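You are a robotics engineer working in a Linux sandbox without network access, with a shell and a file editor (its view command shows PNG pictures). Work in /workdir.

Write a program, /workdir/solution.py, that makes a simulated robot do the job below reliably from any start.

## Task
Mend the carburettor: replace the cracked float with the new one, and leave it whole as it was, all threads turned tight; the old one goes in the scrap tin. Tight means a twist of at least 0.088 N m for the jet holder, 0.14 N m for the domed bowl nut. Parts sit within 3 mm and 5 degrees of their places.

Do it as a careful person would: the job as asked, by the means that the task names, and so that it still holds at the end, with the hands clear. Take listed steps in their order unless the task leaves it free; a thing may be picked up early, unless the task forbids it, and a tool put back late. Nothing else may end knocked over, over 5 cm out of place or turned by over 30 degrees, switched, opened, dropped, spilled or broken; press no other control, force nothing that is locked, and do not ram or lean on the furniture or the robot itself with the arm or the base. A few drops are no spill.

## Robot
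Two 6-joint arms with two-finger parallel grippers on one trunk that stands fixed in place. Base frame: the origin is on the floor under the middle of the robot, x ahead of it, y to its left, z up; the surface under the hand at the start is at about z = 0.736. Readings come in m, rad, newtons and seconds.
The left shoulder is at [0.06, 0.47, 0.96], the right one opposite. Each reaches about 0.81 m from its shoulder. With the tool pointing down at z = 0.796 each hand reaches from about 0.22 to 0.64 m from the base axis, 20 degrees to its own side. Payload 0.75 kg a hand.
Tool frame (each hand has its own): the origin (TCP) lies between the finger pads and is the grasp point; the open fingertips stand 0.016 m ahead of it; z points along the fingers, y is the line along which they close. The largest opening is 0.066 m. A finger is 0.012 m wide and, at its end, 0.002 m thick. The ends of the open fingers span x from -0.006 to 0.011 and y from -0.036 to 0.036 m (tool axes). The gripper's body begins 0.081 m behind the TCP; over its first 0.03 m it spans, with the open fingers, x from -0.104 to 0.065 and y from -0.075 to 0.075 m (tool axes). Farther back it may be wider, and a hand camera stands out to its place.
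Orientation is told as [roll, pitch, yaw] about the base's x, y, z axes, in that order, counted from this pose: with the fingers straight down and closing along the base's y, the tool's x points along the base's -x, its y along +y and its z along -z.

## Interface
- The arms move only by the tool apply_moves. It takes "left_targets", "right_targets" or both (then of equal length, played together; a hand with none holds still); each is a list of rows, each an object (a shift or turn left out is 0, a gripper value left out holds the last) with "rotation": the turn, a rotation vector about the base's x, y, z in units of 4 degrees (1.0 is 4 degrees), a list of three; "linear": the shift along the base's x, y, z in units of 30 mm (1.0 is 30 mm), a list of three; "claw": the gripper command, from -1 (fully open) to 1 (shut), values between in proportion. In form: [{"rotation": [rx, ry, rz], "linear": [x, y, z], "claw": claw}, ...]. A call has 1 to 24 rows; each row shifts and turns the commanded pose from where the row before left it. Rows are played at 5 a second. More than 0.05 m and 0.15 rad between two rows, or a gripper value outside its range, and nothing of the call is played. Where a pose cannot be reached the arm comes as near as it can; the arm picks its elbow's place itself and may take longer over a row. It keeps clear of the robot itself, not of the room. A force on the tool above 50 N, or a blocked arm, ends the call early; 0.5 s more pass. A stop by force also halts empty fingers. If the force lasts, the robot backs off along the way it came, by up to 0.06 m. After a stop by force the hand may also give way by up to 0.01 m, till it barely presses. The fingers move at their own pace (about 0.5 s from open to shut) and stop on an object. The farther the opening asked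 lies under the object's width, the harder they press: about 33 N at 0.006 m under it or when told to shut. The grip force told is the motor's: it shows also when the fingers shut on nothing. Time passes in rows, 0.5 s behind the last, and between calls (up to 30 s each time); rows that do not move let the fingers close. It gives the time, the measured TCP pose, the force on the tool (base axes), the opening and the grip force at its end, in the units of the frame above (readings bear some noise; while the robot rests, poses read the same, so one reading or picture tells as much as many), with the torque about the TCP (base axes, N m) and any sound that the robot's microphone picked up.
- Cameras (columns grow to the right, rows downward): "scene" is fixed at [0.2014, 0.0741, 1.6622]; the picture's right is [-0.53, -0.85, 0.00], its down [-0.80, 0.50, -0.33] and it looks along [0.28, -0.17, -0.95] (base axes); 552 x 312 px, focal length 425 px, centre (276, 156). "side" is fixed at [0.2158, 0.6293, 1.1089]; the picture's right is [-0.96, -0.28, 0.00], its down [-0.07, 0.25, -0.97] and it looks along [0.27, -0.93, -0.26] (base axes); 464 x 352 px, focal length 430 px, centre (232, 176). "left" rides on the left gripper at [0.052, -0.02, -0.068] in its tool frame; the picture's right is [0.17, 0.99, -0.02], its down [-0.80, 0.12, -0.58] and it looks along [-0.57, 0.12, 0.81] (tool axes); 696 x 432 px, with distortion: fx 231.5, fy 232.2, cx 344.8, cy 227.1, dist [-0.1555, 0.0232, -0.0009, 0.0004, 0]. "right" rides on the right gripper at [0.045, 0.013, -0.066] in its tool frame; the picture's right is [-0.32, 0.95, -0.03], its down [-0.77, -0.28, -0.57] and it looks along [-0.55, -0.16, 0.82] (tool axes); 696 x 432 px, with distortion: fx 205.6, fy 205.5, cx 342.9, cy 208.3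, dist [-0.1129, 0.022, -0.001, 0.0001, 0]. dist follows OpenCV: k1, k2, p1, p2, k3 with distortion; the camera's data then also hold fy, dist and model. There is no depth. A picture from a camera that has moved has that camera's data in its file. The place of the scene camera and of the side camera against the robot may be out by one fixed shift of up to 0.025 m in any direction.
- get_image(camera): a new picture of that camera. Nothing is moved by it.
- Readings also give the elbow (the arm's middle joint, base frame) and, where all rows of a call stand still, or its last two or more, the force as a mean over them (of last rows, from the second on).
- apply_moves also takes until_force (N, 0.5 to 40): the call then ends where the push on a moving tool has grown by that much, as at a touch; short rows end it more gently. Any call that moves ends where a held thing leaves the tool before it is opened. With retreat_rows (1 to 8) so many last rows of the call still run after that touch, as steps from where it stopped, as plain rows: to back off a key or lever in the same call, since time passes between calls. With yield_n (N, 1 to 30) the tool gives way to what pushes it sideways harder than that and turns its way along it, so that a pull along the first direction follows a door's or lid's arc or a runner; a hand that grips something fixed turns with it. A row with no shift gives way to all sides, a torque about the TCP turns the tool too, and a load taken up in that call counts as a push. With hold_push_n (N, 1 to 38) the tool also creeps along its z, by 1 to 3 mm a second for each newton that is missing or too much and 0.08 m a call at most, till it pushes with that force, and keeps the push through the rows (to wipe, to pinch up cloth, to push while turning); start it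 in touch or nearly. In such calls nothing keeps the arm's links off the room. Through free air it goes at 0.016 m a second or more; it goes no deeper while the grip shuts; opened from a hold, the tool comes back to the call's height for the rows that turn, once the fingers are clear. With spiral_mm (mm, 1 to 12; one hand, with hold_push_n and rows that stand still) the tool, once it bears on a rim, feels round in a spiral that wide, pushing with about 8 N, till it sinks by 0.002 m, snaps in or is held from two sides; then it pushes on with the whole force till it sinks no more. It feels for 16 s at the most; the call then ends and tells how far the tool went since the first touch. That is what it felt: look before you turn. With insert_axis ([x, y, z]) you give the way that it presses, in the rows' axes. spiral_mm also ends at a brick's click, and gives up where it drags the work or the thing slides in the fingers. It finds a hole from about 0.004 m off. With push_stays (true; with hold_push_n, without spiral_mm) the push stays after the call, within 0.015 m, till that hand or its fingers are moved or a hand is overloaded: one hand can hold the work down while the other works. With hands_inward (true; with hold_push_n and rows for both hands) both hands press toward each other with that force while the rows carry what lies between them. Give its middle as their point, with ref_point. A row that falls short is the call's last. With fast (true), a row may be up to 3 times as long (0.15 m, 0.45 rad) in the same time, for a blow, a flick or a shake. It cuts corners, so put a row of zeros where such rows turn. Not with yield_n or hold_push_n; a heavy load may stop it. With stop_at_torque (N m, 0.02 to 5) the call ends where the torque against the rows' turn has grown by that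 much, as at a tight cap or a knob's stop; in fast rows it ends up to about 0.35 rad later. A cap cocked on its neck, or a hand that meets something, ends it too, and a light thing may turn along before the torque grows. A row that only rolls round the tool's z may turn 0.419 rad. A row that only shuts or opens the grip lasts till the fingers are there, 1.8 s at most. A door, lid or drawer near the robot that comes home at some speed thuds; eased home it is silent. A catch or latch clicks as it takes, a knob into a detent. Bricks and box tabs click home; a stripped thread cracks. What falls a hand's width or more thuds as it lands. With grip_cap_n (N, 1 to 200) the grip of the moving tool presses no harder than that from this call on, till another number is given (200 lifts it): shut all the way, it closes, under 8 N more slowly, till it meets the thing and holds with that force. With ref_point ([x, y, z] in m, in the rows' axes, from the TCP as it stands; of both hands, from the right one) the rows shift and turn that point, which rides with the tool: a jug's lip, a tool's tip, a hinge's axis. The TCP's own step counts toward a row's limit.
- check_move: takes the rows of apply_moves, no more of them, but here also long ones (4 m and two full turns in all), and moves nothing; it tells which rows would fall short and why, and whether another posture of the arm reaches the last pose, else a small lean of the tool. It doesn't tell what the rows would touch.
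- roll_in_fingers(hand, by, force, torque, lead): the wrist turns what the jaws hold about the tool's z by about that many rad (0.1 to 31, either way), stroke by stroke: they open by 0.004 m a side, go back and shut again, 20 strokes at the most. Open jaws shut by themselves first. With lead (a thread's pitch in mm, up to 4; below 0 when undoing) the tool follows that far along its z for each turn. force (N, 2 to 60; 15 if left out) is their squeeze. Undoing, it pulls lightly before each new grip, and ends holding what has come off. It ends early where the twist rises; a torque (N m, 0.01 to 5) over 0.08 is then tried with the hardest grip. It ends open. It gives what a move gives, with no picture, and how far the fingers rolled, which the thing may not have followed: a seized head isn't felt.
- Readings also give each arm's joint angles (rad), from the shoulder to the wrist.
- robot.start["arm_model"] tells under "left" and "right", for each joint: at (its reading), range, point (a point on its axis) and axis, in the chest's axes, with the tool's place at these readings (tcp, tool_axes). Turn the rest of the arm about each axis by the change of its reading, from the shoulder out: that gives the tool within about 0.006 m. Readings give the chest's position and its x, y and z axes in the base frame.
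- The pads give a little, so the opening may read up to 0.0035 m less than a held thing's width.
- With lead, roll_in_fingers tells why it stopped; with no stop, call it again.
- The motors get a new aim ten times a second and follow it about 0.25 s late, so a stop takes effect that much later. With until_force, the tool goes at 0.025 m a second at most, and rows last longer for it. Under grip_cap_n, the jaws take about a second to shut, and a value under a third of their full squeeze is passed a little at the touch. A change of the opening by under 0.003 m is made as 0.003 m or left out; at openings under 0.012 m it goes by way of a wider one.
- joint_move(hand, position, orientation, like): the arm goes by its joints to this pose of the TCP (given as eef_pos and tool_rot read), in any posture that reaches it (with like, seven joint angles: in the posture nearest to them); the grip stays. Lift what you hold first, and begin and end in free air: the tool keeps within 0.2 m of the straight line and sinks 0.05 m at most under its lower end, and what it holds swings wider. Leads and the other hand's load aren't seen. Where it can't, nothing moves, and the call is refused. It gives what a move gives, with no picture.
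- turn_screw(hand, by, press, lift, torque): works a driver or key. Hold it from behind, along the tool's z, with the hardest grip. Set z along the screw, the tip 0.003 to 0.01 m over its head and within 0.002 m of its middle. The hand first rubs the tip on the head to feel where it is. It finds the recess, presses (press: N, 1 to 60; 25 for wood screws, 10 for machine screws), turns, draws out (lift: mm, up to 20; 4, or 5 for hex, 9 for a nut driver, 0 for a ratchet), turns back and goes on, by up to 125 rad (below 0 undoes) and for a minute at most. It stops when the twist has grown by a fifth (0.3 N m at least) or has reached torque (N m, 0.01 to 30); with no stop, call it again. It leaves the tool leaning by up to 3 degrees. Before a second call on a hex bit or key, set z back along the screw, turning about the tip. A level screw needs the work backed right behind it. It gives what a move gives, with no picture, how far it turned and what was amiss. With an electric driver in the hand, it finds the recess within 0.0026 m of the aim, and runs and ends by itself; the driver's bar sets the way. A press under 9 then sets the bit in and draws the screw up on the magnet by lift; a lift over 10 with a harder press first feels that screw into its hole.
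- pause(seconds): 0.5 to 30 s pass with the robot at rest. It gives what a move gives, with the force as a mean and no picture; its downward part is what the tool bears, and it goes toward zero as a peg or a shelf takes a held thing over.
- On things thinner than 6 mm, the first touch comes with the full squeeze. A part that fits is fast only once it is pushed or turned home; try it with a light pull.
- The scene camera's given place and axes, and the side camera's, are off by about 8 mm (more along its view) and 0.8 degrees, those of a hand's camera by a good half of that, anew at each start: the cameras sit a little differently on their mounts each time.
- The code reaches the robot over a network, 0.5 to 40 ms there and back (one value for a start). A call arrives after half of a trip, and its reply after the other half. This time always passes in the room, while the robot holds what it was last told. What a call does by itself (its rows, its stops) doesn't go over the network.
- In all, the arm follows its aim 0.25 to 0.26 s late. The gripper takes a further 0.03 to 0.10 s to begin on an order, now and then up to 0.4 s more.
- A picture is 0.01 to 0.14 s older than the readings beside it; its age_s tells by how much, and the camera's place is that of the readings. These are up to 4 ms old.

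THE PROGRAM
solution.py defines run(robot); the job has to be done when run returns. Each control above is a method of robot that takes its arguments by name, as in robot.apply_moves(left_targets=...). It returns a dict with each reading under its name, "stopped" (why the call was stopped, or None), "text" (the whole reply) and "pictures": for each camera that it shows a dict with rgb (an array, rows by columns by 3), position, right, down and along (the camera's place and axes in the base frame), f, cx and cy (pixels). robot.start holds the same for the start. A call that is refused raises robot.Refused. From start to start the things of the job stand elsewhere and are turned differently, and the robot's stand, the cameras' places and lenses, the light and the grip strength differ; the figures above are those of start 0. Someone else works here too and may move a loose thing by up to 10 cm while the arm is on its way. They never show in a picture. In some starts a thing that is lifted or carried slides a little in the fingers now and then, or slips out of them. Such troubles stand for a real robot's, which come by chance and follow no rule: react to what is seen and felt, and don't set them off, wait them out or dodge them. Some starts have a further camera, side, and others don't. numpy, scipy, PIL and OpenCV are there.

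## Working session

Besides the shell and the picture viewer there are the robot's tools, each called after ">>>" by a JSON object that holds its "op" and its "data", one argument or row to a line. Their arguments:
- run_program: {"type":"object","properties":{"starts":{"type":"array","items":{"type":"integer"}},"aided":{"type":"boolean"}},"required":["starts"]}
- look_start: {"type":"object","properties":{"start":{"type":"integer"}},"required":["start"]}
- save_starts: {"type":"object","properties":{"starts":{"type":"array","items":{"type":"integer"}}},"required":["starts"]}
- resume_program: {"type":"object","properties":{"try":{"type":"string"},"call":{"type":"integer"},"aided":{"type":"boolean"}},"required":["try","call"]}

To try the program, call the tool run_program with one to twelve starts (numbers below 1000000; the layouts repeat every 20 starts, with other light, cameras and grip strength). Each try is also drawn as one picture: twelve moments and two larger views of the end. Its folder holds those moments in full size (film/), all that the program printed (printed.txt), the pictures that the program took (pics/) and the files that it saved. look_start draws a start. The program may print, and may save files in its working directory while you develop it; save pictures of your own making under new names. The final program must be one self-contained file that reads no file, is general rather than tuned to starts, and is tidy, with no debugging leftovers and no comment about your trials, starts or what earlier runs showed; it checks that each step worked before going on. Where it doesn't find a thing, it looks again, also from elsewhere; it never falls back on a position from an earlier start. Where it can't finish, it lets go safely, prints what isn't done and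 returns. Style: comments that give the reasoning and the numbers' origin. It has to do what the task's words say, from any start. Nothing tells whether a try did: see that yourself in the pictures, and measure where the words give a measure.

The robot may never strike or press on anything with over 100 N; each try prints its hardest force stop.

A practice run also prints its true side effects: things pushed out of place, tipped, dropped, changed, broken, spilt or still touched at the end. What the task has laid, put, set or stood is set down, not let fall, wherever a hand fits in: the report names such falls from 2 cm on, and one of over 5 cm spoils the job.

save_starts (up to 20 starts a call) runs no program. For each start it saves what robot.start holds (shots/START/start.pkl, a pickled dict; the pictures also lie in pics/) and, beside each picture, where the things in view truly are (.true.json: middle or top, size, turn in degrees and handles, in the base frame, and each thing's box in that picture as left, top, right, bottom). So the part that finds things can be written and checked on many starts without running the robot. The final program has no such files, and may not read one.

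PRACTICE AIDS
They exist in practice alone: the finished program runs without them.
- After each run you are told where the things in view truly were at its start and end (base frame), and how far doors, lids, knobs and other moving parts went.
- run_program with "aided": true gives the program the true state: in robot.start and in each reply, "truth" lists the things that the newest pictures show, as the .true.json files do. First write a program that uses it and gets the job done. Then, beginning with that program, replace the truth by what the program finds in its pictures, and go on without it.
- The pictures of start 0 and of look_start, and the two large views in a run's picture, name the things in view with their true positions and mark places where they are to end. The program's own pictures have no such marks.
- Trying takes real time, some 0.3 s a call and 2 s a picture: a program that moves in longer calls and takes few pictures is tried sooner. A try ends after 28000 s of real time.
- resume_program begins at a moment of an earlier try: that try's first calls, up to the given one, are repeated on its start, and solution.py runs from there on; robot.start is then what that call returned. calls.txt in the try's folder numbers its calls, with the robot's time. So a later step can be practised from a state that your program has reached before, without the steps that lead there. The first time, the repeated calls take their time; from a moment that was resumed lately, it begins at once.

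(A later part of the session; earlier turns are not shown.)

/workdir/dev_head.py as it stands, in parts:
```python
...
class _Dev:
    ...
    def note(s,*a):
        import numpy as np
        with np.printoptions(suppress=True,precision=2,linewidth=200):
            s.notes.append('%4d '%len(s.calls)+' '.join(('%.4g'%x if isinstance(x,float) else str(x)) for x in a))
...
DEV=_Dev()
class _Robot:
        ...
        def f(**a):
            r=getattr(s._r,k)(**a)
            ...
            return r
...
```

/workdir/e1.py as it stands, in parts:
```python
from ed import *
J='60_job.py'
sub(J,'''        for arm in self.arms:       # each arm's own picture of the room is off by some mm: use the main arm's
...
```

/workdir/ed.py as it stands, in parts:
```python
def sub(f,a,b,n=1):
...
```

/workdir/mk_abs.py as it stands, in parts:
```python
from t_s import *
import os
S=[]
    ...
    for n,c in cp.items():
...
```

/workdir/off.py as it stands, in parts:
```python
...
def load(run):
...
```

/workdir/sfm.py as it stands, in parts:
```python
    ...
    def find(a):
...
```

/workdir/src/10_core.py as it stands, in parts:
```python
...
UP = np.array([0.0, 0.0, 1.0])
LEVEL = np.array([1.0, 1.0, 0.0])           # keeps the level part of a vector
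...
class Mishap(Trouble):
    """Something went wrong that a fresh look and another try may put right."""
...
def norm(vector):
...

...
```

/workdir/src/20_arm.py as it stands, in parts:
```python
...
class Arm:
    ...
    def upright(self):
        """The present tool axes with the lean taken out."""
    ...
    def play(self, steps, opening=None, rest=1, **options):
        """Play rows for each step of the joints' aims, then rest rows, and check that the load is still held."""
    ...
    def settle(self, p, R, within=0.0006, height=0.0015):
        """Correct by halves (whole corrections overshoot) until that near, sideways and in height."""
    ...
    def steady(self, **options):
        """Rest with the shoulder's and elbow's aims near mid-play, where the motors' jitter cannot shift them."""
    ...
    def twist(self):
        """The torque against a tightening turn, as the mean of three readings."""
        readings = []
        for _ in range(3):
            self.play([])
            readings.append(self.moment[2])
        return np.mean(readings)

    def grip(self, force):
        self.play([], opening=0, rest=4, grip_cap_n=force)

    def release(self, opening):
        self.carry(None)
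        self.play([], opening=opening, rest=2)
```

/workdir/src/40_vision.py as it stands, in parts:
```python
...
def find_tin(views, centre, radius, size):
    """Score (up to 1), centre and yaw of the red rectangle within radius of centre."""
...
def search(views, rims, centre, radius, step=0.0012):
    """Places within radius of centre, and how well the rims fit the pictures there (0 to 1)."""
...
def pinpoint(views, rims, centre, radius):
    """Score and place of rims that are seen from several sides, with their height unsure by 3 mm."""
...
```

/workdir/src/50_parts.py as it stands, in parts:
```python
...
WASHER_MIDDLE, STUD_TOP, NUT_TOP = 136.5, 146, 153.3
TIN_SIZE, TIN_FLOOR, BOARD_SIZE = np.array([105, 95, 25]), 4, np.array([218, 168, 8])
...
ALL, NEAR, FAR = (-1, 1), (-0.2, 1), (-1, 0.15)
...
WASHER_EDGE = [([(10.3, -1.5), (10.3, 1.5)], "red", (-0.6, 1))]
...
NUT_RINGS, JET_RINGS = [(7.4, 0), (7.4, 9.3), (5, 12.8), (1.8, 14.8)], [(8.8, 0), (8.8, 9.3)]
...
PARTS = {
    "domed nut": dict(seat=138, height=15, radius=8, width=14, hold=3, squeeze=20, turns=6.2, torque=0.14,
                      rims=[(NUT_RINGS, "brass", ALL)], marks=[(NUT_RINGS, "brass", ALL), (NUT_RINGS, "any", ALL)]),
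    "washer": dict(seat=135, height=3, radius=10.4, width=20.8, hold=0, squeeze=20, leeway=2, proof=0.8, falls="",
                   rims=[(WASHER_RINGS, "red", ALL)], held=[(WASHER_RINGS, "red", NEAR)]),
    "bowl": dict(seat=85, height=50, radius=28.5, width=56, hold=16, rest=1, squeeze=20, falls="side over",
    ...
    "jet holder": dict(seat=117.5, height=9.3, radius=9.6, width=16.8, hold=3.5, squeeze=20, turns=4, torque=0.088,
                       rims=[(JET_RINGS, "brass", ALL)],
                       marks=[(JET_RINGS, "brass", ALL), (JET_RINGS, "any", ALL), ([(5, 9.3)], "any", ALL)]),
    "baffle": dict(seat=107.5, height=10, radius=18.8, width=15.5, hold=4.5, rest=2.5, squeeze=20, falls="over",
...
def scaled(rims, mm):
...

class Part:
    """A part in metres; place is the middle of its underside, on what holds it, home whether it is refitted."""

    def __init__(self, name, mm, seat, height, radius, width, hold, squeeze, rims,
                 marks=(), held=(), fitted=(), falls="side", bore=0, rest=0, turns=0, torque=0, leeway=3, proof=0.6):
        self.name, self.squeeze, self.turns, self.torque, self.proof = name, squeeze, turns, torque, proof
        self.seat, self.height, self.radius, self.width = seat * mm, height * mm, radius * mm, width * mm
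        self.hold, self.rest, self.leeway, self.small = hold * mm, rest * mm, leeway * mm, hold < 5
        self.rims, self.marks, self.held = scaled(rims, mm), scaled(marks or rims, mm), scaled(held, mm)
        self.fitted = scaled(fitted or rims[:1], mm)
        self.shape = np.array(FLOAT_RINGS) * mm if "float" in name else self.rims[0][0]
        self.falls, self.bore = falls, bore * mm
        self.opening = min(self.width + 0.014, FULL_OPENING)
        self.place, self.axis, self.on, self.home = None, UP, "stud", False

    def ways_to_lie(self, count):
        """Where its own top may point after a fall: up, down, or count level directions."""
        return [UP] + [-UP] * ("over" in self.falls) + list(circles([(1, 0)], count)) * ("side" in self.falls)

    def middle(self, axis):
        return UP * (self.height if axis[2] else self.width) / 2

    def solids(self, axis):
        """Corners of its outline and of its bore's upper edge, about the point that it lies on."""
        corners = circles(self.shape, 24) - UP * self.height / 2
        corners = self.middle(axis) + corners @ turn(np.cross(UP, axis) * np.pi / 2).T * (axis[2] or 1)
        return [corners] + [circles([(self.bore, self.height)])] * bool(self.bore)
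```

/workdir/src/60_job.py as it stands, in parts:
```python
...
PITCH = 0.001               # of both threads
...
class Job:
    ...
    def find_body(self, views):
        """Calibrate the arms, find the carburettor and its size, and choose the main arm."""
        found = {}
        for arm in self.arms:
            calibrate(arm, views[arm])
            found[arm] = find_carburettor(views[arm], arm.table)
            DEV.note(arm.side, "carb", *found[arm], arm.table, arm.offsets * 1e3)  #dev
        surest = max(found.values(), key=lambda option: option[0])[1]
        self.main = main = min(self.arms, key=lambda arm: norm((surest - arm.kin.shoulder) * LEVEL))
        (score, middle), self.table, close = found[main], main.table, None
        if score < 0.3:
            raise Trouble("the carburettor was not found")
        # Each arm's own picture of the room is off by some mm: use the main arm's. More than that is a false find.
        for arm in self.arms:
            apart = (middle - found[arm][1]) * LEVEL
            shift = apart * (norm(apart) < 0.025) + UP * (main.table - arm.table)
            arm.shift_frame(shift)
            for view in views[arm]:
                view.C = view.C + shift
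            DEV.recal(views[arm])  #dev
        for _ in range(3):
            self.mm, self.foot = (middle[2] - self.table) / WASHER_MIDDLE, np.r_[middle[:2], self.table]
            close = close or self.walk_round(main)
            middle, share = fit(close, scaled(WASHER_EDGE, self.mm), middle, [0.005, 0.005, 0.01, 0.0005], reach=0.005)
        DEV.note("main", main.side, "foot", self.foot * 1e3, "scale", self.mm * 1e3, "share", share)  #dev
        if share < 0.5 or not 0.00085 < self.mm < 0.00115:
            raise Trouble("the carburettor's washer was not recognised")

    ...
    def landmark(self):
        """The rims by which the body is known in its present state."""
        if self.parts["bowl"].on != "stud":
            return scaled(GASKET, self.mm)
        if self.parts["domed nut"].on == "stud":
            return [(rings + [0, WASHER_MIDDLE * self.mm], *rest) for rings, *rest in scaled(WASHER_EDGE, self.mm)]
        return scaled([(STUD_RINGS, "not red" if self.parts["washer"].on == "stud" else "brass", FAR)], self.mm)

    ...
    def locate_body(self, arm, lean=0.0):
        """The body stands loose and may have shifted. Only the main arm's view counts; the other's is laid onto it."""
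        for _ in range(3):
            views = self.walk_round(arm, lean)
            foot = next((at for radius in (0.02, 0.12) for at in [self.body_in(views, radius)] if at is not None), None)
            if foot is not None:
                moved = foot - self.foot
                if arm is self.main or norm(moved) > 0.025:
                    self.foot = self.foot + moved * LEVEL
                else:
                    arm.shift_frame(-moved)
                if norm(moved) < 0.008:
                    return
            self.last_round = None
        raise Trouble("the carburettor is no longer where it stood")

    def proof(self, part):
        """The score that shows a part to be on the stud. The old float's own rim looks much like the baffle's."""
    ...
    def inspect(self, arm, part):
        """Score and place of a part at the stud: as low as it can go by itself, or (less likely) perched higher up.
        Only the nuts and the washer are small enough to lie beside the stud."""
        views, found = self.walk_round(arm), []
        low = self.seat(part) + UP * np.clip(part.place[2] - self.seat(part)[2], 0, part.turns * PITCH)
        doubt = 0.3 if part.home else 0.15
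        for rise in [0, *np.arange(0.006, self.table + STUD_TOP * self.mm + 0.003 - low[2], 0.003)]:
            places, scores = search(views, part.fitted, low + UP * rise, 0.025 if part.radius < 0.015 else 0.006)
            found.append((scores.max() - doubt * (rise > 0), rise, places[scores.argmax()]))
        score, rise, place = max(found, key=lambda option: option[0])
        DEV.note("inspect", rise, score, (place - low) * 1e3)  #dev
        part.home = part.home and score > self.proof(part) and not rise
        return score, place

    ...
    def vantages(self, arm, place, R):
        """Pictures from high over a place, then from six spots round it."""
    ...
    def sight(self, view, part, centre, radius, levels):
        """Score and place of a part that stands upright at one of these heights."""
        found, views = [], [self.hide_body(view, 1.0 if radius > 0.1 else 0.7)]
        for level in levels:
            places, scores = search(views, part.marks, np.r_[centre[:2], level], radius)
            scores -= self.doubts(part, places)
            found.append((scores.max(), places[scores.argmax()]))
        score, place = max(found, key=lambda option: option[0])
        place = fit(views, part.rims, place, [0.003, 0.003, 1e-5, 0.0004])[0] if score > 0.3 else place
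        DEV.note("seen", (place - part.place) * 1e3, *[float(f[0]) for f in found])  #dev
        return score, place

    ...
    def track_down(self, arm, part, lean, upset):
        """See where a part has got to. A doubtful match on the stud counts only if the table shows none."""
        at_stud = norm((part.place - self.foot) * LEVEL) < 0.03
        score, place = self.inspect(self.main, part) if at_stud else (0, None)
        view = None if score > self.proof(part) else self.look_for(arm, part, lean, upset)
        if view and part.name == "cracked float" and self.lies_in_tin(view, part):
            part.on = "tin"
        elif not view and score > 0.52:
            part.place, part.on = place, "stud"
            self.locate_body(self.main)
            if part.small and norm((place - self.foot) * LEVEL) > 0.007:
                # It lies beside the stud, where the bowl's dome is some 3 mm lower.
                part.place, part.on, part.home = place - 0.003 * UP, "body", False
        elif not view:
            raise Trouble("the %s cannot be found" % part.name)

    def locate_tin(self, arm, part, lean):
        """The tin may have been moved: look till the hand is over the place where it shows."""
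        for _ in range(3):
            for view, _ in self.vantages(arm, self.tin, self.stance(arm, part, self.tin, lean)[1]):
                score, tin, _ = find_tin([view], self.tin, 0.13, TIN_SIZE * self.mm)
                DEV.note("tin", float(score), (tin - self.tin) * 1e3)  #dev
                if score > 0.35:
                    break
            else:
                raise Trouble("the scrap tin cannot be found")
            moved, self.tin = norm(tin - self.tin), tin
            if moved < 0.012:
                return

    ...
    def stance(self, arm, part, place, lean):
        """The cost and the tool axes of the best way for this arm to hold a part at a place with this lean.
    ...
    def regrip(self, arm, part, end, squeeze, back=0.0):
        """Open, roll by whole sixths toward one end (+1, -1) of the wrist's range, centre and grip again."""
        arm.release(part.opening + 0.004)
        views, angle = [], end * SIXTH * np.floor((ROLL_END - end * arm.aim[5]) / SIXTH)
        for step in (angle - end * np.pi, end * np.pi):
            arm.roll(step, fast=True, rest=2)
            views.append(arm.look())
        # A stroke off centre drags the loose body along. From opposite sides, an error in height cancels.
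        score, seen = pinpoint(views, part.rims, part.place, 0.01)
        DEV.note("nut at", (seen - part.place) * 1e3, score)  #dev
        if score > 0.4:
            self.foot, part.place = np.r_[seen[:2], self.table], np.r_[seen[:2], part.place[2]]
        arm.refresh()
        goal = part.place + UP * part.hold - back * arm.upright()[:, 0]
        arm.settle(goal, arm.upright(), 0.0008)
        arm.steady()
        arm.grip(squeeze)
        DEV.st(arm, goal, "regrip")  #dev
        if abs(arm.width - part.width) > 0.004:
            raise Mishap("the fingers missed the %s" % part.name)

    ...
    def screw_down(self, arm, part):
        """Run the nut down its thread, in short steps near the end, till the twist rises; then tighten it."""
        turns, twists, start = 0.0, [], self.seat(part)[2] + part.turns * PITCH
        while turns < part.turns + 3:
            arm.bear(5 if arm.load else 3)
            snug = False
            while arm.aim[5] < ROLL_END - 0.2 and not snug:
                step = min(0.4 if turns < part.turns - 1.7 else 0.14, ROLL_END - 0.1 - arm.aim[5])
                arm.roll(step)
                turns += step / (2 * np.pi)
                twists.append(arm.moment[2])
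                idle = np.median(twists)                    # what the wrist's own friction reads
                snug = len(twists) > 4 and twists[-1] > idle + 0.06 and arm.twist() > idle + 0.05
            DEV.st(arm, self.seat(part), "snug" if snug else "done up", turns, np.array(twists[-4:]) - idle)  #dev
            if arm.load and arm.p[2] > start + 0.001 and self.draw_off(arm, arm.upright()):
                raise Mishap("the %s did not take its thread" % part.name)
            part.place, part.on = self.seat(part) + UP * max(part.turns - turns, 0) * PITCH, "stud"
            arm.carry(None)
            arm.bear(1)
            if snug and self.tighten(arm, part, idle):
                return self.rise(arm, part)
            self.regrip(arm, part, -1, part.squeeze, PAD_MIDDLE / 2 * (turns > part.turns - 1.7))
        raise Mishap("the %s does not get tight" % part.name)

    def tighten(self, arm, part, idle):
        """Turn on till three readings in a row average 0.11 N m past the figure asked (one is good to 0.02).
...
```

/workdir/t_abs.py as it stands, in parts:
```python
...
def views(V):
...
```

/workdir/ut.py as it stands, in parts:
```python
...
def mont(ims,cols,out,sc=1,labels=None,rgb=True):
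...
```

```bash
cd /workdir && sed -i "s/03\[23\]_/03[234]_/" mk_abs.py && python3 mk_abs.py && cat > t_abs4.py <<'E'
from t_abs import *
from multiprocessing import Pool
C={'domed nut':((0,),(1,11),{'all':[(NUT_RINGS,'brass',ALL)],'far':[(NUT_RINGS,'brass',FAR)],'notred':[(NUT_RINGS,'not red',ALL)],'far+nr':[(NUT_RINGS,'brass',FAR),(NUT_RINGS,'not red',NEAR)],'marks':PARTS['domed nut']['marks']}),
'jet holder':((3,9),(4,8),{'all':[(JET_RINGS,'brass',ALL)],'near':[(JET_RINGS,'brass',(-.5,1))]})}
def one(i):
    run,n,foot,mm,V=S[i]; out=[]
    for name,(yes,no,O) in C.items():
        if n not in yes+no: continue
        W=views(V)
        for k,r in O.items():
            part=Part(name,mm,**PARTS[name]); low=foot+UP*(part.seat+(part.turns*PITCH if n in no else 0)); f=[]
            for rise in [0,*np.arange(0.006,foot[2]+STUD_TOP*mm+.003-low[2],.003)]:
                pl,sc=search(W,scaled(r,mm),low+UP*rise,.025); f.append((sc.max()-.15*(rise>0),rise,norm((pl[sc.argmax()]-foot)*LEVEL)))
            out.append(((name,k,n in yes),max(f)))
    return out
if __name__=='__main__':
    res={}; cv2.setNumThreads(1)
    for o in Pool(3).map(one,range(len(S))):
        for k,v in o: res.setdefault(k,[]).append(v)
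    for k,v in sorted(res.items()):
        v=np.array(sorted(v,reverse=not k[2])); print(k,len(v),v[:5,0].round(2),np.median(v[:,0]).round(2),'rise',(v[:5,1]*1e3).round(),'off',(v[:5,2]*1e3).round(),'risen',(v[:,1]>0).sum())
E
time OMP_NUM_THREADS=1 python3 t_abs4.py
```

```text
440
('domed nut', 'all', False) 70 [0.5  0.47 0.47 0.45 0.44] 0.35 rise [0. 0. 0. 0. 0.] off [3. 3. 4. 4. 3.] risen 0
('domed nut', 'all', True) 39 [0.56 0.7  0.75 0.76 0.77] 0.88 rise [0. 0. 0. 0. 0.] off [2. 1. 0. 0. 1.] risen 0
('domed nut', 'far', False) 70 [0.39 0.37 0.36 0.35 0.33] 0.23 rise [0. 0. 0. 0. 0.] off [4. 2. 2. 3. 3.] risen 0
('domed nut', 'far', True) 39 [0.91 0.92 0.93 0.95 0.95] 0.99 rise [0. 0. 0. 0. 0.] off [1. 0. 1. 1. 0.] risen 0
('domed nut', 'far+nr', False) 70 [0.26 0.24 0.22 0.21 0.21] 0.15 rise [0. 0. 0. 0. 0.] off [4. 3. 2. 4. 3.] risen 0
('domed nut', 'far+nr', True) 39 [0.51 0.66 0.7  0.73 0.74] 0.86 rise [0. 0. 0. 0. 0.] off [1. 0. 0. 1. 0.] risen 0
('domed nut', 'marks', False) 70 [0.61 0.61 0.6  0.59 0.59] 0.54 rise [0. 0. 0. 0. 0.] off [3. 5. 5. 5. 4.] risen 0
('domed nut', 'marks', True) 39 [0.76 0.84 0.87 0.87 0.88] 0.94 rise [0. 0. 0. 0. 0.] off [2. 1. 1. 0. 0.] risen 0
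('domed nut', 'notred', False) 70 [0.17 0.17 0.16 0.16 0.16] 0.12 rise [0. 0. 0. 0. 0.] off [1. 0. 0. 1. 1.] risen 0
('domed nut', 'notred', True) 39 [0.22 0.42 0.54 0.55 0.56] 0.76 rise [9. 0. 0. 0. 0.] off [0. 1. 0. 1. 0.] risen 1
('jet holder', 'all', False) 74 [0.39 0.38 0.38 0.38 0.37] 0.3 rise [0. 0. 0. 0. 0.] off [3. 4. 4. 4. 3.] risen 0
('jet holder', 'all', True) 73 [0.72 0.73 0.73 0.75 0.8 ] 0.89 rise [0. 0. 0. 0. 0.] off [0. 0. 1. 0. 1.] risen 0
('jet holder', 'near', False) 74 [0.39 0.39 0.38 0.36 0.36] 0.31 rise [0. 0. 0. 0. 0.] off [5. 5. 4. 6. 4.] risen 0
('jet holder', 'near', True) 73 [0.72 0.74 0.79 0.8  0.82] 0.92 rise [0. 0. 0. 0. 0.] off [1. 0. 1. 0. 0.] risen 0
real	1m13.377s
user	1m57.478s
sys	0m25.136s
```

```bash
cd /workdir && for r in runs/03[234]_* runs/029_*; do [ -f $r/notes.txt ] && awk -v r=$r '/==/{if(on)print s; on=($3=="put"&&$4=="bowl"); s=r} on&&/in hand/{gsub(/[\[\]]/," "); s=s" hand "$4" "$5" :"} on&&/contact/{gsub(/[\[\]]/," "); s=s" ("$6","$7") "$8}' $r/notes.txt; done | cut -c6-260
```

```text
032_start215 hand 2.45 1.75 : (1.4,1.6) 21.9 (0.3,0.0) 21.2 (-0.9,-0.7) 10.8 (0.4,1.2) 11.2 (0.2,-1.1) 10.5 (0.9,-0.4) 10.3 (-1.9,-2.6) 9.8 (-0.3,-2.0) 9.4 (-1.0,0.4) 3.6 (4.1,-0.5) 3.1
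032_start300 hand 0.89 1.25 : (0.8,0.8) 0.1
032_start302 hand -0.43 0.4 : (1.4,0.7) 0.9
032_start304 hand -0.28 0.63 : (0.4,0.1) -1.6
032_start307 hand 0.18 -0.55 : (0.1,-0.6) 18.9 (-0.1,0.6) 0.9
032_start310 hand 1.07 0.35 : (0.5,0.4) -0.4
032_start312 hand -0.15 0.28 : (0.4,0.5) -0.2
032_start318 hand -1.5 0.06 : (0.4,-1.4) -0.3
033_start301 hand -0.2 0.55 :
033_start301 hand -0.43 0.36 : (0.4,-0.0) 8.3 (0.2,0.2) 8.3 (-0.8,0.4) 1.8
033_start306 hand 0.14 0.22 :
033_start306 hand -0.54 -0.06 : (0.4,0.6) 5.7 (0.0,0.8) 5.3 (-0.2,0.0) 7.2 (0.4,-0.2) 7.0 (-0.2,-0.3) 6.4 (-0.3,-0.8) 0.0
033_start308 hand -0.28 0.02 :
033_start308 hand -0.47 0.5 : (-0.0,-0.3) 5.2 (0.1,0.5) 5.5 (0.5,-0.3) 10.8 (-1.3,-1.2) 10.9 (-0.2,0.4) -5.0
033_start319 hand -0.03 0.77 : (0.9,1.0) 0.4
034_start400 hand -0.46 0.5 : (-0.4,0.0) -0.8
034_start401 hand -0.71 0.14 : (0.2,0.2) 0.5
034_start403
034_start403 hand 1.67 -0.56 : (-0.3,-0.3) 7.8 (0.6,0.5) 7.9 (0.2,-0.2) 1.5
034_start405 hand -1.21 0.67 : (0.2,0.4) 6.1 (-0.9,-0.4) 7.3 (0.8,-0.5) 7.0 (1.8,1.6) 0.1
034_start406 hand 0.6 0.97 : (0.6,1.0) 19.1 (0.4,-0.2) 0.6
034_start409 hand 0.85 0.74 : (0.9,0.2) 6.2 (0.6,0.4) 0.2
034_start411 hand 0.3 0.72 : (0.6,1.0) 0.6
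034_start413 hand 3.59 1.62 : (1.0,0.9) 21.8 (1.3,1.0) 21.6 (0.4,0.0) 21.8 (0.4,-0.4) 21.6 (-1.3,0.1) 21.6 (-0.7,-1.3) 21.4 (0.5,2.6) 21.4 (-1.7,-1.1) 21.5 (2.9,0.1) 21.7 (3.9,2.5) 21.0
034_start413 hand -0.07 0.36 : (0.6,0.2) -0.3
034_start417 hand 0.2 -0.04 : (0.0,-0.4) 5.7 (0.1,-0.0) -0.2
034_start419 hand 0.89 0.5 : (1.1,1.1) -0.6
029_start200 hand 0.18 1.12 : (0.3,0.2) 7.5 (-0.4,-1.2) 1.2
029_start201 hand 0.17 1.41 : (0.8,0.1) 8.9 (0.2,0.3) 2.2
029_start203 hand -0.44 0.61 : (0.7,-0.2) -0.1
029_start205 hand 0.5 1.58 : (0.2,0.2) 9.4 (-0.0,-0.3) 3.3 (-1.4,-1.7) 3.3 (1.8,2.4) 3.1 (0.2,2.2) 3.2 (2.6,1.5) 3.0
029_start208 hand -0.3 0.16 : (-0.3,-0.1) 7.2 (1.5,-1.4) 9.1 (-0.2,0.8) 0.9
029_start211 hand -0.75 1.3 : (0.9,0.6) 0.8
029_start214 hand 0.8 -0.51 : (1.0,-0.8) 19.4 (-0.4,0.1) 19.6 (-0.1,0.7) 19.5 (-0.8,1.3) 7.6 (0.5,-4.0) 9.3 (-0.3,-1.8) 8.4 (0.5,-0.4) 6.9 (2.3,-2.8) 8.4
029_start214 hand -0.61 -0.21 : (0.1,0.5) 6.6 (1.3,-0.8) 7.4 (-1.4,1.4) 6.3 (-0.0,-0.4) 6.4 (0.3,-1.3) 7.1 (-1.0,-0.2) 6.3 (0.8,1.3) 6.2 (2.4,-2.7) 7.6
029_start214 hand 0.2 -0.42 : (1.5,-1.6) 19.5 (0.2,0.3) 19.6 (-1.2,0.7) 6.8 (0.2,-1.7) 8.2 (-0.6,1.8) 1.0
029_start216 hand 0.42 1.23 : (0.5,0.3) 7.4 (0.1,-0.2) 1.2
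029_start217 hand 0.47 0.41 : (-0.4,0.4) 0.0
029_start218 hand 0.83 -0.32 : (0.5,-0.0) 19.2 (0.2,0.4) 2.0
```

```bash
cd /workdir && python3 - <<'E'
from ed import *
sub('50_parts.py','''marks=[(NUT_RINGS, "brass", ALL), (NUT_RINGS, "any", ALL)]),''','''marks=[(NUT_RINGS, "brass", ALL), (NUT_RINGS, "any", ALL)],
                      fitted=[(NUT_RINGS, "brass", FAR)]),     # its near side mirrors the washer's colour''')
sub('50_parts.py','''                       rims=[(JET_RINGS, "brass", ALL)],
''','''                       rims=[(JET_RINGS, "brass", ALL)], fitted=[(JET_RINGS, "brass", (-0.5, 1))],
''')
sub('50_parts.py','''class Part:''','''def raised(rims, height):
    return [(rings + [0, height], quality, facing) for rings, quality, facing in rims]


class Part:''')
sub('60_job.py','[(rings + [0, WASHER_MIDDLE * self.mm], *rest) for rings, *rest in scaled(WASHER_EDGE, self.mm)]','raised(scaled(WASHER_EDGE, self.mm), WASHER_MIDDLE * self.mm)')
sub('60_job.py','''        score, seen = pinpoint(views, part.rims, part.place, 0.01)
        DEV.note("nut at", (seen - part.place) * 1e3, score)  #dev
''','''        rims = self.landmark() + raised(part.fitted, part.place[2] - self.table)
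        score, seen = pinpoint(views, rims, self.foot, 0.01)
        DEV.note("nut at", (seen - self.foot) * 1e3, score)  #dev
''')
sub('60_job.py','''        arm.settle(goal, arm.upright(), 0.0008)
        arm.steady()
        arm.grip(squeeze)
''','''        for _ in range(3):
            arm.settle(goal, arm.upright(), 0.0008)
            arm.steady()
            if arm.p[2] < goal[2] + 0.0025:     # a shoulder that had stuck may come free with a jump
                break
        arm.grip(squeeze)
''')
sub('20_arm.py','''    def grip(self, force):
        self.play([], opening=0, rest=4, grip_cap_n=force)
''','''    def grip(self, force):
        """Shut with that force. A corner that slides off the pads stops the call, so it is then made again."""
        for _ in range(3):
            with contextlib.suppress(Mishap):
                return self.play([], opening=0, rest=4, grip_cap_n=force)
''')
sub('60_job.py','''        part.home = part.home and score > self.proof(part) and not rise
''','''        # For all but a washer that hangs askew, a weak match does not outweigh having felt the part go home.
        part.home = part.home and not rise and (score > part.proof or part.name != "washer")
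''')
sub('60_job.py','''        if view and part.name == "cracked float" and''','''        part.home = part.home and not view
        if view and part.name == "cracked float" and''')
sub('60_job.py','elif not view and score > 0.52:','elif not view and score > (0.45 if part.home else 0.52):')
sub('60_job.py','''            if snug and self.tighten(arm, part, idle):
                return self.rise(arm, part)
''','''            if snug and self.tighten(arm, part, idle):
                if turns < part.turns / 2:
                    raise Mishap("the %s jams on its thread" % part.name)
                return self.rise(arm, part)
''')
E
cat > t_marg.py <<'E'
import glob,re,collections,numpy as np,sys
R=collections.defaultdict(list)
for f in sorted(sum([glob.glob('runs/%s_*/notes.txt'%a) for a in sys.argv[1:]],[])):
    tag='';cp=-1;run=f.split('/')[1]; first=True
    for l in open(f):
        w=l.replace('[',' ').replace(']',' ').split()
        if len(w)<2 or not w[0].isdigit(): continue
        if w[1]=='==': tag=' '.join(w[2:]); first=True
        elif w[1]=='CP': cp=int(w[2])
        elif w[1]=='body': R['body cp%02d'%cp].append((float(w[-1]),run))
        elif w[1]=='seen':
            s=max(map(float,w[5:]))
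            if len(w)==6: R['close '+tag.split(' ',1)[1]].append((s,run))
            elif first and tag.split()[0] in('set','pick'): R['far '+tag].append((s,run)); first=False
        elif w[1]=='in' and w[2]=='tin': R['in tin'].append((float(w[3]),run))
        elif w[1]=='in' : R['hand '+tag].append((float(w[6]),run))
        elif w[1]=='tin': R['tin '+tag].append((float(w[2]),run))
        elif w[1]=='float': R['float'].append((float(w[2]),run)); R['float margin'].append((float(w[2])-float(w[3]),run))
        elif w[1]=='main': R['share'].append((float(w[-1]),run))
        elif len(w)>2 and w[2]=='carb': R['carb'].append((float(w[3]),run))
for k,v in sorted(R.items()):
    v.sort(); print('%-26s %3d med %.2f '%(k,len(v),v[len(v)//2][0]),*['%.2f:%s'%(s,r[9:]) for s,r in v[:7]])
E
python3 t_marg.py 029 032 033 034
```

```text
body cp00                   45 med 0.97  0.57:208 0.60:211 0.61:216 0.65:218 0.74:217 0.77:214 0.79:205
body cp01                   51 med 1.00  0.95:205 0.99:201 0.99:211 0.99:307 1.00:313 1.00:200 1.00:200
body cp02                   44 med 1.00  0.77:218 0.79:214 0.85:203 0.96:307 0.96:318 0.96:205 0.98:303
body cp03                   54 med 0.89  0.81:406 0.82:300 0.82:419 0.83:318 0.84:400 0.84:311 0.85:308
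body cp04                   40 med 0.88  0.75:319 0.78:419 0.79:400 0.81:307 0.81:304 0.82:317 0.82:310
body cp05                   80 med 0.93  0.21:400 0.79:304 0.80:311 0.81:405 0.81:312 0.81:311 0.83:307
body cp06                  102 med 0.95  0.22:400 0.83:303 0.85:405 0.86:215 0.88:300 0.88:215 0.88:419
body cp07                   88 med 0.93  0.86:215 0.87:215 0.87:419 0.88:218 0.89:319 0.89:215 0.89:208
body cp08                  108 med 0.93  0.85:419 0.85:419 0.89:215 0.89:319 0.89:215 0.90:216 0.90:217
body cp09                   89 med 0.95  0.39:317 0.40:317 0.41:317 0.42:317 0.42:317 0.42:317 0.47:313
body cp10                   61 med 1.00  0.80:214 0.86:203 0.86:218 0.96:318 0.96:307 0.97:307 0.99:201
body cp11                   86 med 0.99  0.58:218 0.61:218 0.65:218 0.66:218 0.67:218 0.70:203 0.73:203
carb                        86 med 0.66  0.17:215 0.18:215 0.46:417 0.47:217 0.48:217 0.48:217 0.52:305
close baffle                99 med 1.00  0.05:312 0.06:305 0.09:215 0.87:214 0.89:218 0.91:208 0.93:209
close bowl                  88 med 0.94  0.09:203 0.11:307 0.15:306 0.26:208 0.73:211 0.80:200 0.80:214
close domed nut             80 med 0.99  0.04:201 0.05:419 0.81:218 0.81:218 0.83:419 0.83:419 0.85:419
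close jet holder            91 med 0.99  0.03:405 0.45:209 0.45:209 0.45:209 0.46:209 0.46:209 0.46:209
close new float             91 med 0.98  0.08:311 0.74:401 0.76:401 0.76:214 0.85:303 0.87:200 0.87:413
close washer                72 med 1.00  0.02:310 0.02:308 1.00:200 1.00:200 1.00:201 1.00:201 1.00:203
far pick baffle             51 med 0.99  0.65:209 0.77:200 0.82:214 0.83:208 0.87:203 0.89:413 0.90:307
far pick bowl               46 med 0.90  0.73:214 0.73:214 0.73:214 0.73:211 0.73:200 0.76:208 0.78:319
far pick domed nut          41 med 0.96  0.70:419 0.71:419 0.72:419 0.73:419 0.76:208 0.78:218 0.82:201
far pick jet holder         52 med 0.95  0.51:209 0.52:209 0.52:209 0.53:209 0.56:209 0.56:209 0.56:209
far pick new float          46 med 1.00  0.92:208 0.92:313 0.96:303 0.96:303 0.96:419 0.97:311 0.98:308
far pick washer             36 med 1.00  0.79:203 0.94:411 0.98:200 1.00:306 1.00:201 1.00:205 1.00:208
far set baffle              44 med 0.99  0.66:209 0.77:200 0.81:214 0.83:208 0.87:203 0.89:413 0.91:307
far set bowl                44 med 0.90  0.72:214 0.73:214 0.73:211 0.74:200 0.74:214 0.75:311 0.77:209
far set cracked float       38 med 0.97  0.84:203 0.90:209 0.92:409 0.92:401 0.92:403 0.93:306 0.93:312
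far set domed nut           45 med 0.97  0.66:208 0.69:419 0.73:419 0.74:419 0.80:419 0.82:218 0.84:419
far set jet holder          42 med 0.97  0.52:209 0.77:200 0.82:203 0.87:311 0.88:313 0.89:216 0.91:301
far set new float            7 med 1.00  0.97:303 0.97:313 1.00:301 1.00:306 1.00:311 1.00:317 1.00:319
far set washer              40 med 1.00  0.78:311 0.80:203 0.91:411 0.93:313 0.95:209 1.00:200 1.00:303
float                       39 med 0.99  0.88:403 0.91:205 0.92:203 0.95:209 0.95:303 0.95:419 0.95:208
float margin                39 med 0.54  0.41:403 0.45:303 0.47:205 0.47:419 0.48:306 0.48:319 0.49:406
hand put baffle             40 med 0.82  0.55:203 0.59:216 0.62:319 0.67:215 0.69:304 0.69:406 0.69:403
hand put bowl               39 med 1.00  0.87:403 0.89:208 0.90:318 0.90:203 0.91:217 0.93:307 0.93:201
hand put new float          42 med 0.91  0.73:417 0.75:401 0.78:208 0.79:311 0.79:303 0.79:217 0.82:214
hand put washer             32 med 0.71  0.61:310 0.66:307 0.66:306 0.66:306 0.66:214 0.68:417 0.71:201
in tin                      38 med 0.70  0.46:312 0.50:306 0.51:200 0.52:217 0.52:406 0.54:409 0.54:209
share                       41 med 0.90  0.59:205 0.67:300 0.69:405 0.71:211 0.74:200 0.77:400 0.78:419
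tin set cracked float       43 med 0.77  0.05:305 0.05:305 0.13:305 0.30:305 0.34:305 0.44:401 0.46:305
tin survey                  41 med 0.88  0.31:217 0.33:217 0.43:217 0.72:214 0.74:203 0.76:312 0.78:200
```

```bash
cd /workdir && head -14 runs/034_start400/notes.txt | cut -c1-170; sed -n '/CP 5/,/CP 7/p' runs/034_start400/notes.txt | cut -c1-150; cat t_tin.py | head -30; grep -h " carb " runs/034_*/notes.txt | cut -c1-150
```

```text
   0 == survey
  56 right carb 0.6597352 [ 0.4  -0.06  0.88] 0.7396 [-1.24 -5.95  0.78 40.24 42.56 70.09]
  56 left carb 0.6025839 [ 0.44 -0.04  0.88] 0.7381 [ -1.97   4.24  -5.3   98.63 -30.06   3.44]
  70 main right foot [405.66 -53.63 739.63] scale 0.9982 share 0.7745
  70 tin 0.7831 [509.66  76.37 739.63]
  70 float 0.9998 0.4485 [ 262.   -249.63  747.61]
  92 touch [1.0 0.2 0.4] w0.0 F8 
 137 touch [1.4 0.3 0.1] w0.0 F11 
 147 scale 1.001 camera z -0.381
 147 CP 0
 163 body [-0.15 -0.09  0.43] 0.9768
 163 route right 0 0
 163 == take domed nut
 197 flats [14.  14.8 15.6] -0.4363
1059 CP 5
1075 body [-0.18  0.08  0.15] 0.8349
1075 route left 0.3491 0.6981
1095 body [-12.38   5.3    3.71] 0.2073
1095 body [34.35  9.51  0.3 ] 0.9341
1111 body [ 0.47 -0.31 -0.41] 0.9212
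1111 == take cracked float
1176 pre-grip [0.4 0.3 -0.8] w59.0 F0 
1177 gripped [1.7 -1.2 10.0] w44.0 F0 
1207 drawn True [0.5 0.0 0.9] w43.6 F-4 
1207 == set cracked float
1213 tin 0.7866 [ 0. -4.  0.]
1253 down [0.9 -0.7 -0.5] w43.6 F7 
1256 released [-0.1 0.0 -0.0] w59.4 F-0 
1271 seen [ 1.06 -0.95 -3.43] 0.9575 0.8637
1271 in tin 0.5866 [-2.  4.  0.]
1271 CP 6
1290 body [-12.83  13.59   1.55] 0.221
1290 body [-34.1   -9.23   0.25] 0.9499
1305 body [-0.17 -0.23  0.43] 0.9331
1305 route right 0 0
1305 == pick new float
1311 seen [-0.85 -0.12  0.02] 0.8993 0.9981
1314 seen [ 0.29 -0.34 -0.  ] 0.9866
1352 touched [1.3 0.6 -1.5] w59.2 F2 
1360 seen [ 0.67  0.5  -0.  ] 0.9906
1364 pre-grip [0.3 -0.3 0.5] w59.2 F-3 
1365 gripped [1.5 1.4 8.5] w43.6 F0 
1370 == put new float
1376 in hand [-0.25  0.65 -0.  ] 0.9111 [ 1.98  0.   22.47]
1439 contact [ 0. -0.  0.] [0.5 0.5 -2.5] w43.4 F7 
1441 released [-0.1 -0.2 -0.6] w59.4 F1 
1476 inspect 0 0.9381 [-0.  0.  0.]
1476 body [-0.17 -0.29 -0.84] 0.8953
1476 CP 7
import off; from off import *
ims=[]
for f in sorted(glob.glob('runs/006*/cal.pkl')):
    d=pickle.load(open(f,'rb')); T=truth(pickle.load(open(f.replace('cal','log'),'rb'))['start']['truth'])
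    for side in ('right','left'):
        V=[mkview(v) for v in d[side]['views']][:12]; zt=d[side]['zt']
        for v in V: v.hidden=d[side]['fingers']
        s,c=find_carburettor(V,zt); off_=(c-T['red fibre washer']['centre'])*LEVEL
        tin=np.array(T['scrap tin']['centre'])+off_
        g=level_grid(tin[:2]-.12,tin[:2]+.12,.001,zt+.012)
        ims.append(np.dstack([laid(V,[v.rgb[...,k].astype(np.float32) for v in V],g)[0] for k in range(3)]))
        g=level_grid(tin[:2]-.03,tin[:2]+.03,.002,zt+.012)
        f1=lambda v: tint(v,0,1); f2=lambda v: tint(v,0,1)-tint(v,1,2)
        print(f[14:16],side[0],*['| tin %s wood %s'%(np.percentile(laid(V,[F(v) for v in V],g)[0],[10,50,90]),np.percentile(np.hstack([F(v)[~v.hidden][::50] for v in V]),[25,50,75])) for F in (f1,f2)])
mont(ims,6,'/tmp/a.png',.8)
  56 right carb 0.6597352 [ 0.4  -0.06  0.88] 0.7396 [-1.24 -5.95  0.78 40.24 42.56 70.09]
  56 left carb 0.6025839 [ 0.44 -0.04  0.88] 0.7381 [ -1.97   4.24  -5.3   98.63 -30.06   3.44]
  56 right carb 0.6645216 [ 0.43 -0.05  0.87] 0.7379 [  4.48  -5.13   5.6  -23.14  19.48  42.09]
  56 left carb 0.605054 [ 0.45 -0.04  0.87] 0.7363 [-0.67 -0.37 -1.   77.29  3.97 20.18]
  56 right carb 0.73082244 [0.32 0.03 0.88] 0.7454 [  3.66  -7.8   -6.5  -36.41  61.05   2.53]
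  56 left carb 0.7462014 [0.33 0.03 0.87] 0.7371 [-1.49 -2.62 -2.98 23.66 24.7  93.94]
  56 right carb 0.66699266 [ 0.32 -0.07  0.87] 0.7438 [  1.59 -12.36   9.18   8.52 -32.44  12.14]
  56 left carb 0.6551582 [ 0.33 -0.07  0.87] 0.7383 [ -1.72   3.61   3.81  69.12 -13.99 -54.88]
  56 right carb 0.72977614 [ 0.32 -0.09  0.88] 0.7502 [ -0.27 -10.36   5.    -2.01  22.39  41.52]
  56 left carb 0.6639353 [ 0.33 -0.09  0.88] 0.7444 [ 0.27  0.89 -1.32 24.26  0.01 35.5 ]
  56 right carb 0.72767866 [ 0.33 -0.11  0.87] 0.7413 [  1.76  -2.7    3.34 -19.06  -4.8   15.17]
  56 left carb 0.6417613 [ 0.33 -0.1   0.87] 0.7375 [ -0.87   3.5   -2.33  30.68  26.39 -34.85]
  56 right carb 0.64065176 [ 0.39 -0.02  0.87] 0.74 [  1.84  -6.25   0.9   14.01 -46.29   6.88]
  56 left carb 0.6761312 [ 0.4  -0.02  0.86] 0.7281 [  0.33  11.04  -1.4   66.13 -36.35  73.37]
  56 right carb 0.6948403 [ 0.48 -0.08  0.88] 0.7392 [ -0.54  -7.6    8.06 -28.73 -13.86 -27.75]
  56 left carb 0.6142062 [ 0.46 -0.08  0.88] 0.7383 [  0.6   -3.77  -1.51 -62.7   35.93  22.14]
  56 right carb 0.45793685 [0.31 0.14 0.87] 0.748 [-0.02  9.68 -5.64 -8.38 17.27 -7.42]
  56 left carb 0.58326435 [0.31 0.14 0.87] 0.7474 [-3.5   5.12  2.77 26.05 26.61 28.74]
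  56 right carb 0.69412583 [ 0.34 -0.07  0.88] 0.7517 [  1.92  -2.32  -5.51 -35.55 -21.97  28.92]
  56 left carb 0.5670929 [ 0.33 -0.06  0.88] 0.7466 [-5.59  3.85 -3.24 63.56 29.64 18.55]
```

```bash
cd /workdir && python3 - <<'E'
from ed import *
sub('60_job.py','''        # Each arm's own picture of the room is off by some mm: use the main arm's. More than that is a false find.
''','''        # The pictures cannot tell the first joint's offset, so each arm sees the room up to 3 cm (3 degrees) aside.
        # The main arm's view counts. Finds that lie farther apart than both errors together are not the same thing.
''')
sub('60_job.py','apart * (norm(apart) < 0.025) +','apart * (found[arm][0] > 0.3 and norm(apart) < 0.06) +')
sub('60_job.py','if arm is self.main or norm(moved) > 0.025:','if arm is self.main:')
sub('60_job.py','if share < 0.5 or','if share < 0.4 or')
E
python3 build.py dev; cat > t_tin2.py <<'E'
from off import *
from t_abs import views
for run in sys.argv[1:]:
    d=pickle.load(open('runs/%s/log.pkl'%run,'rb')); J=d['data']['cp0']['job']; L=open('runs/%s/notes.txt'%run).read().splitlines()
    c=[int(l.split()[0]) for l in L if ' carb ' in l][0]
    print(run,[l for l in L if ' tin ' in l][:4])
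    for side in('right','left'):
        V=views([v for v in d['views'] if v['call']<=c and v['side']==side]); print(side,len(V),find_tin(V,J['foot'],.35,TIN_SIZE*J['mm']))
E
python3 t_tin2.py 029_start217 034_start417 033_start317; awk '$1>1560 && $1<1720' runs/033_start305/notes.txt | cut -c1-150
```

```text
1897 lines
029_start217 ['  69 tin 0.3271 [335.42 283.2  748.77]', '  69 RESURVEY the scrap tin was not found', ' 138 tin 0.3074 [336.8  282.59 749.65]', ' 138 RESURVEY the scrap tin was not found']
right 13 (np.float32(0.16955541), array([0.34, 0.29, 0.75]), np.float64(1.8849555921538759))
left 13 (np.float32(0.6914107), array([0.34, 0.28, 0.75]), np.float64(1.8849555921538759))
034_start417 ['  69 tin 0.7851 [337.68 284.32 747.41]', '1112 tin 0.8484 [-2. -2.  0.]', '1159 in tin 0.7285 [0. 2. 0.]']
right 13 (np.float32(0.36793557), array([0.34, 0.28, 0.75]), np.float64(1.8849555921538759))
left 13 (np.float32(0.7852269), array([0.34, 0.28, 0.75]), np.float64(1.8849555921538759))
033_start317 ['  69 tin 0.8376 [337.22 283.22 749.12]', '1066 tin 0.6908 [-2. -2.  0.]', '1114 in tin 0.7541 [0. 0. 0.]']
right 13 (np.float32(0.296318), array([0.34, 0.28, 0.75]), np.float64(1.8849555921538759))
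left 13 (np.float32(0.84065074), array([0.34, 0.28, 0.75]), np.float64(1.8849555921538759))
1588 pre-grip [0.0 -0.2 1.3] w58.1 F-0 
1589 gripped [1.2 -2.9 9.8] w43.3 F1 
1590      T ttor body [318, -80, 809] y-90 t0 float [287, -240, 754] y175 t0 ked float [318, -80, 833] y-87 t0
1618 drawn True [-0.1 -0.0 1.0] w42.9 F-3 
1619      T ttor body [318, -80, 809] y-90 t0 float [287, -240, 754] y175 t0 ked float [318, -80, 899] y-84 t1
1619 == set cracked float
1627 tin 0.1333 [ 2. -6.  0.]
1633 tin 0.3364 [ 0. -2.  0.]
1639 tin 0.2984 [ 2. -6.  0.]
1645 tin 0.05149 [-102.  -72.    0.]
1651 tin 0.04891 [-2. 40.  0.]
1657 tin 0.4634 [ 0. -4.  0.]
1663      T ttor body [318, -80, 809] y-90 t0 float [287, -240, 754] y175 t0 ked float [384, 64, 781] y-68 t1
1691 down [1.7 -1.0 5.2] w42.5 F5 
1693 released [0.0 0.0 0.0] w58.1 F-1 
1704      T ttor body [318, -80, 809] y-90 t0 float [287, -240, 754] y175 t0 ked float [385, 64, 750] y-67 t0
1711 seen [ 1.75 -1.74 -9.06] 0.9653 0.8674
1711 in tin 0.6292 [-2.  2.  0.]
1711 CP 6
```

```bash
cd /workdir && python3 - <<'E'
from off import *
from t_abs import views
ims=[];lab=[]
for run,cs in (('033_start305',(1627,1633,1657,1711)),('034_start401',None),('032_start312',None)):
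    d=pickle.load(open('runs/%s/log.pkl'%run,'rb')); L=open('runs/%s/notes.txt'%run).read().splitlines()
    cs=cs or [int(l.split()[0]) for l in L if ' tin ' in l][1:3]
    for c in cs: ims.append(views([[v for v in d['views'] if v['call']<=c][-1]])[0].rgb); lab.append('%s %d'%(run,c))
mont(ims,3,'pics/a.png',.65,labels=lab)
E
```

```text
(no output)
```

View /workdir/pics/a.png

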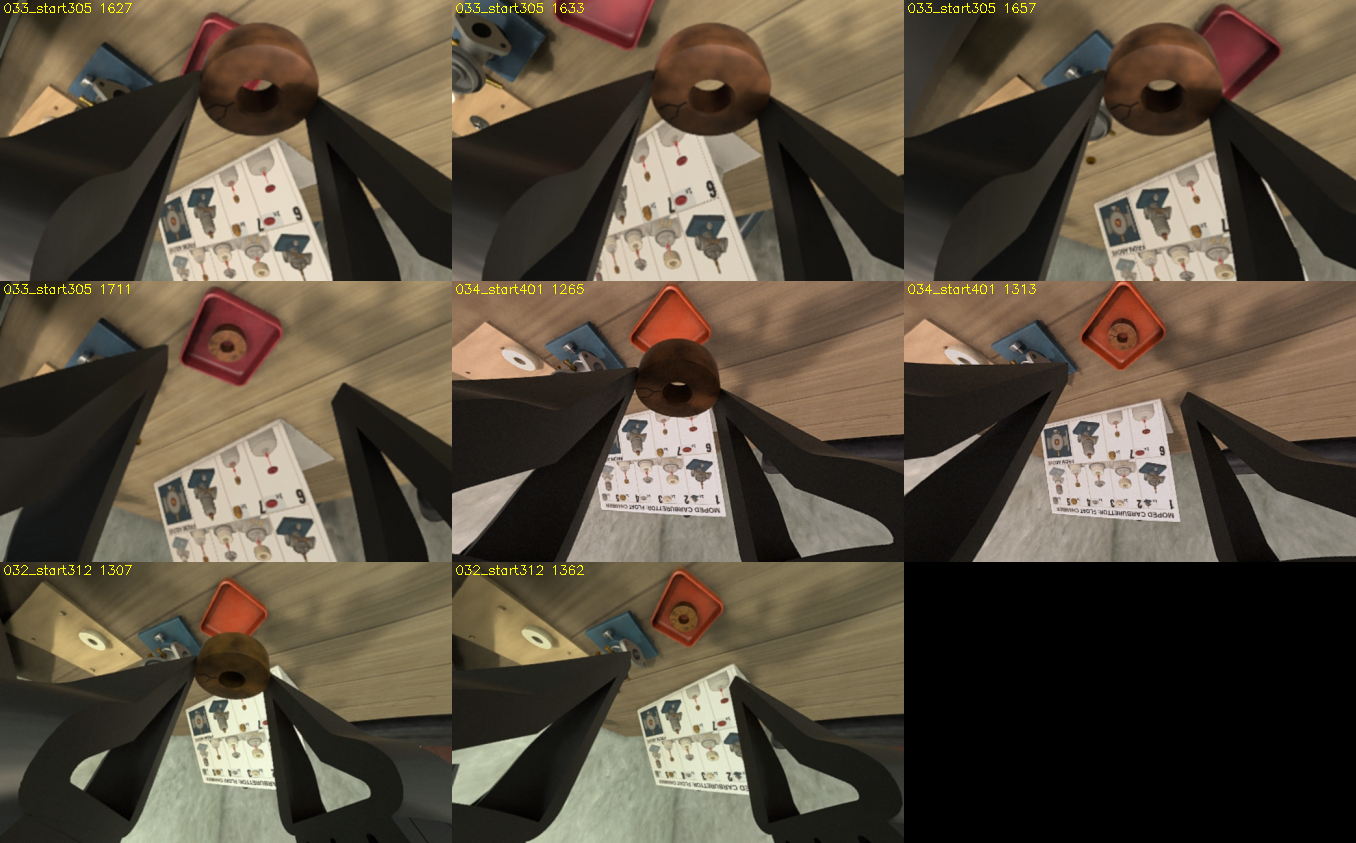

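```bash
cd /workdir && python3 - <<'E'
from ed import *
sub('60_job.py','''            for view, _ in self.vantages(arm, self.tin, self.stance(arm, part, self.tin, lean)[1]):
                score, tin, _ = find_tin([view], self.tin, 0.13, TIN_SIZE * self.mm)
''','''            views = []
            for view, _ in self.vantages(arm, self.tin, self.stance(arm, part, self.tin, lean)[1]):
                views.append(view)          # the held float hides another piece of the tin in each
                score, tin, _ = find_tin(views, self.tin, 0.13, TIN_SIZE * self.mm)
''')
from off import *
from t_abs import views
d=pickle.load(open('runs/033_start305/log.pkl','rb')); J=d['data']['cp5']['job']
V=views([[v for v in d['views'] if v['call']<=c][-1] for c in (1627,1633,1639,1645,1651,1657)])
for n in range(1,7): print(find_tin(V[:n],J['tin'],.13,TIN_SIZE*J['mm']))
E
python3 build.py dev; sed -n '/def track_down/,/def locate_tin/p;/def move(self, name/,/def finish/p' src/60_job.py
```

```text
(np.float32(0.13302396), array([0.39, 0.07, 0.74]), np.float64(1.9896753472735358))
(np.float32(0.46969914), array([0.38, 0.07, 0.74]), np.float64(2.0420352248333655))
(np.float32(0.62830186), array([0.38, 0.07, 0.74]), np.float64(2.0420352248333655))
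(np.float32(0.6268051), array([0.38, 0.07, 0.74]), np.float64(1.9896753472735358))
(np.float32(0.6268051), array([0.38, 0.07, 0.74]), np.float64(1.9896753472735358))
(np.float32(0.7790774), array([0.38, 0.07, 0.74]), np.float64(1.9896753472735358))
1899 lines
    def track_down(self, arm, part, lean, upset):
        """See where a part has got to. A doubtful match on the stud counts only if the table shows none."""
        at_stud = norm((part.place - self.foot) * LEVEL) < 0.03
        score, place = self.inspect(self.main, part) if at_stud else (0, None)
        view = None if score > self.proof(part) else self.look_for(arm, part, lean, upset)
        part.home = part.home and not view
        if view and part.name == "cracked float" and self.lies_in_tin(view, part):
            part.on = "tin"
        elif not view and score > (0.45 if part.home else 0.52):
            part.place, part.on = place, "stud"
            self.locate_body(self.main)
            if part.small and norm((place - self.foot) * LEVEL) > 0.007:
                # It lies beside the stud, where the bowl's dome is some 3 mm lower.
                part.place, part.on, part.home = place - 0.003 * UP, "body", False
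        elif not view:
            raise Trouble("the %s cannot be found" % part.name)

    def locate_tin(self, arm, part, lean):
    def move(self, name, to):
        """Bring a part to the table, the tin or the stud, and see that it is there; go on from wherever it is."""
        part, reason = self.parts[name], "the %s does not stay in its place" % name
        for _ in range(12):
            self.locate_body(self.main)
            goals = {"table": [], "tin": [self.tin], "stud": [self.seat(part)]}[to]
            arm, lean = self.route(part, [part.place] + goals)
            if arm is not self.main or lean:
                self.locate_body(arm, lean)
            cramped = self.stance(arm, part, part.place, lean)[0] > lean + 1.5
            upset = part.on == "body" or (part.on == "table" and (part.axis[2] < 1 or cramped))
            try:
                if upset:
                    self.stand_up(arm, part)
                elif part.on == "table" and to == "stud":
                    self.pick_up(arm, part, lean)
                    self.put_on(arm, part, lean)
                else:                       # a part that sits badly goes by way of the table, for a straight grip
                    (self.take_off if part.on == "stud" else self.pick_up)(arm, part, lean)
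                    self.set_down(arm, part, lean, "tin" if to == "tin" else "table")
            except Mishap as mishap:
                reason, upset = str(mishap), True
                DEV.note("MISHAP", reason, arm.p * 1e3)  #dev
                DEV.snap(arm)  #dev
                self.back_off(part)
            self.track_down(arm, part, lean, upset)
            if part.on == to and {"table": part.axis[2] == 1, "tin": True, "stud": part.home}[to]:
                return
        raise Trouble(reason)

    def finish(self):
```

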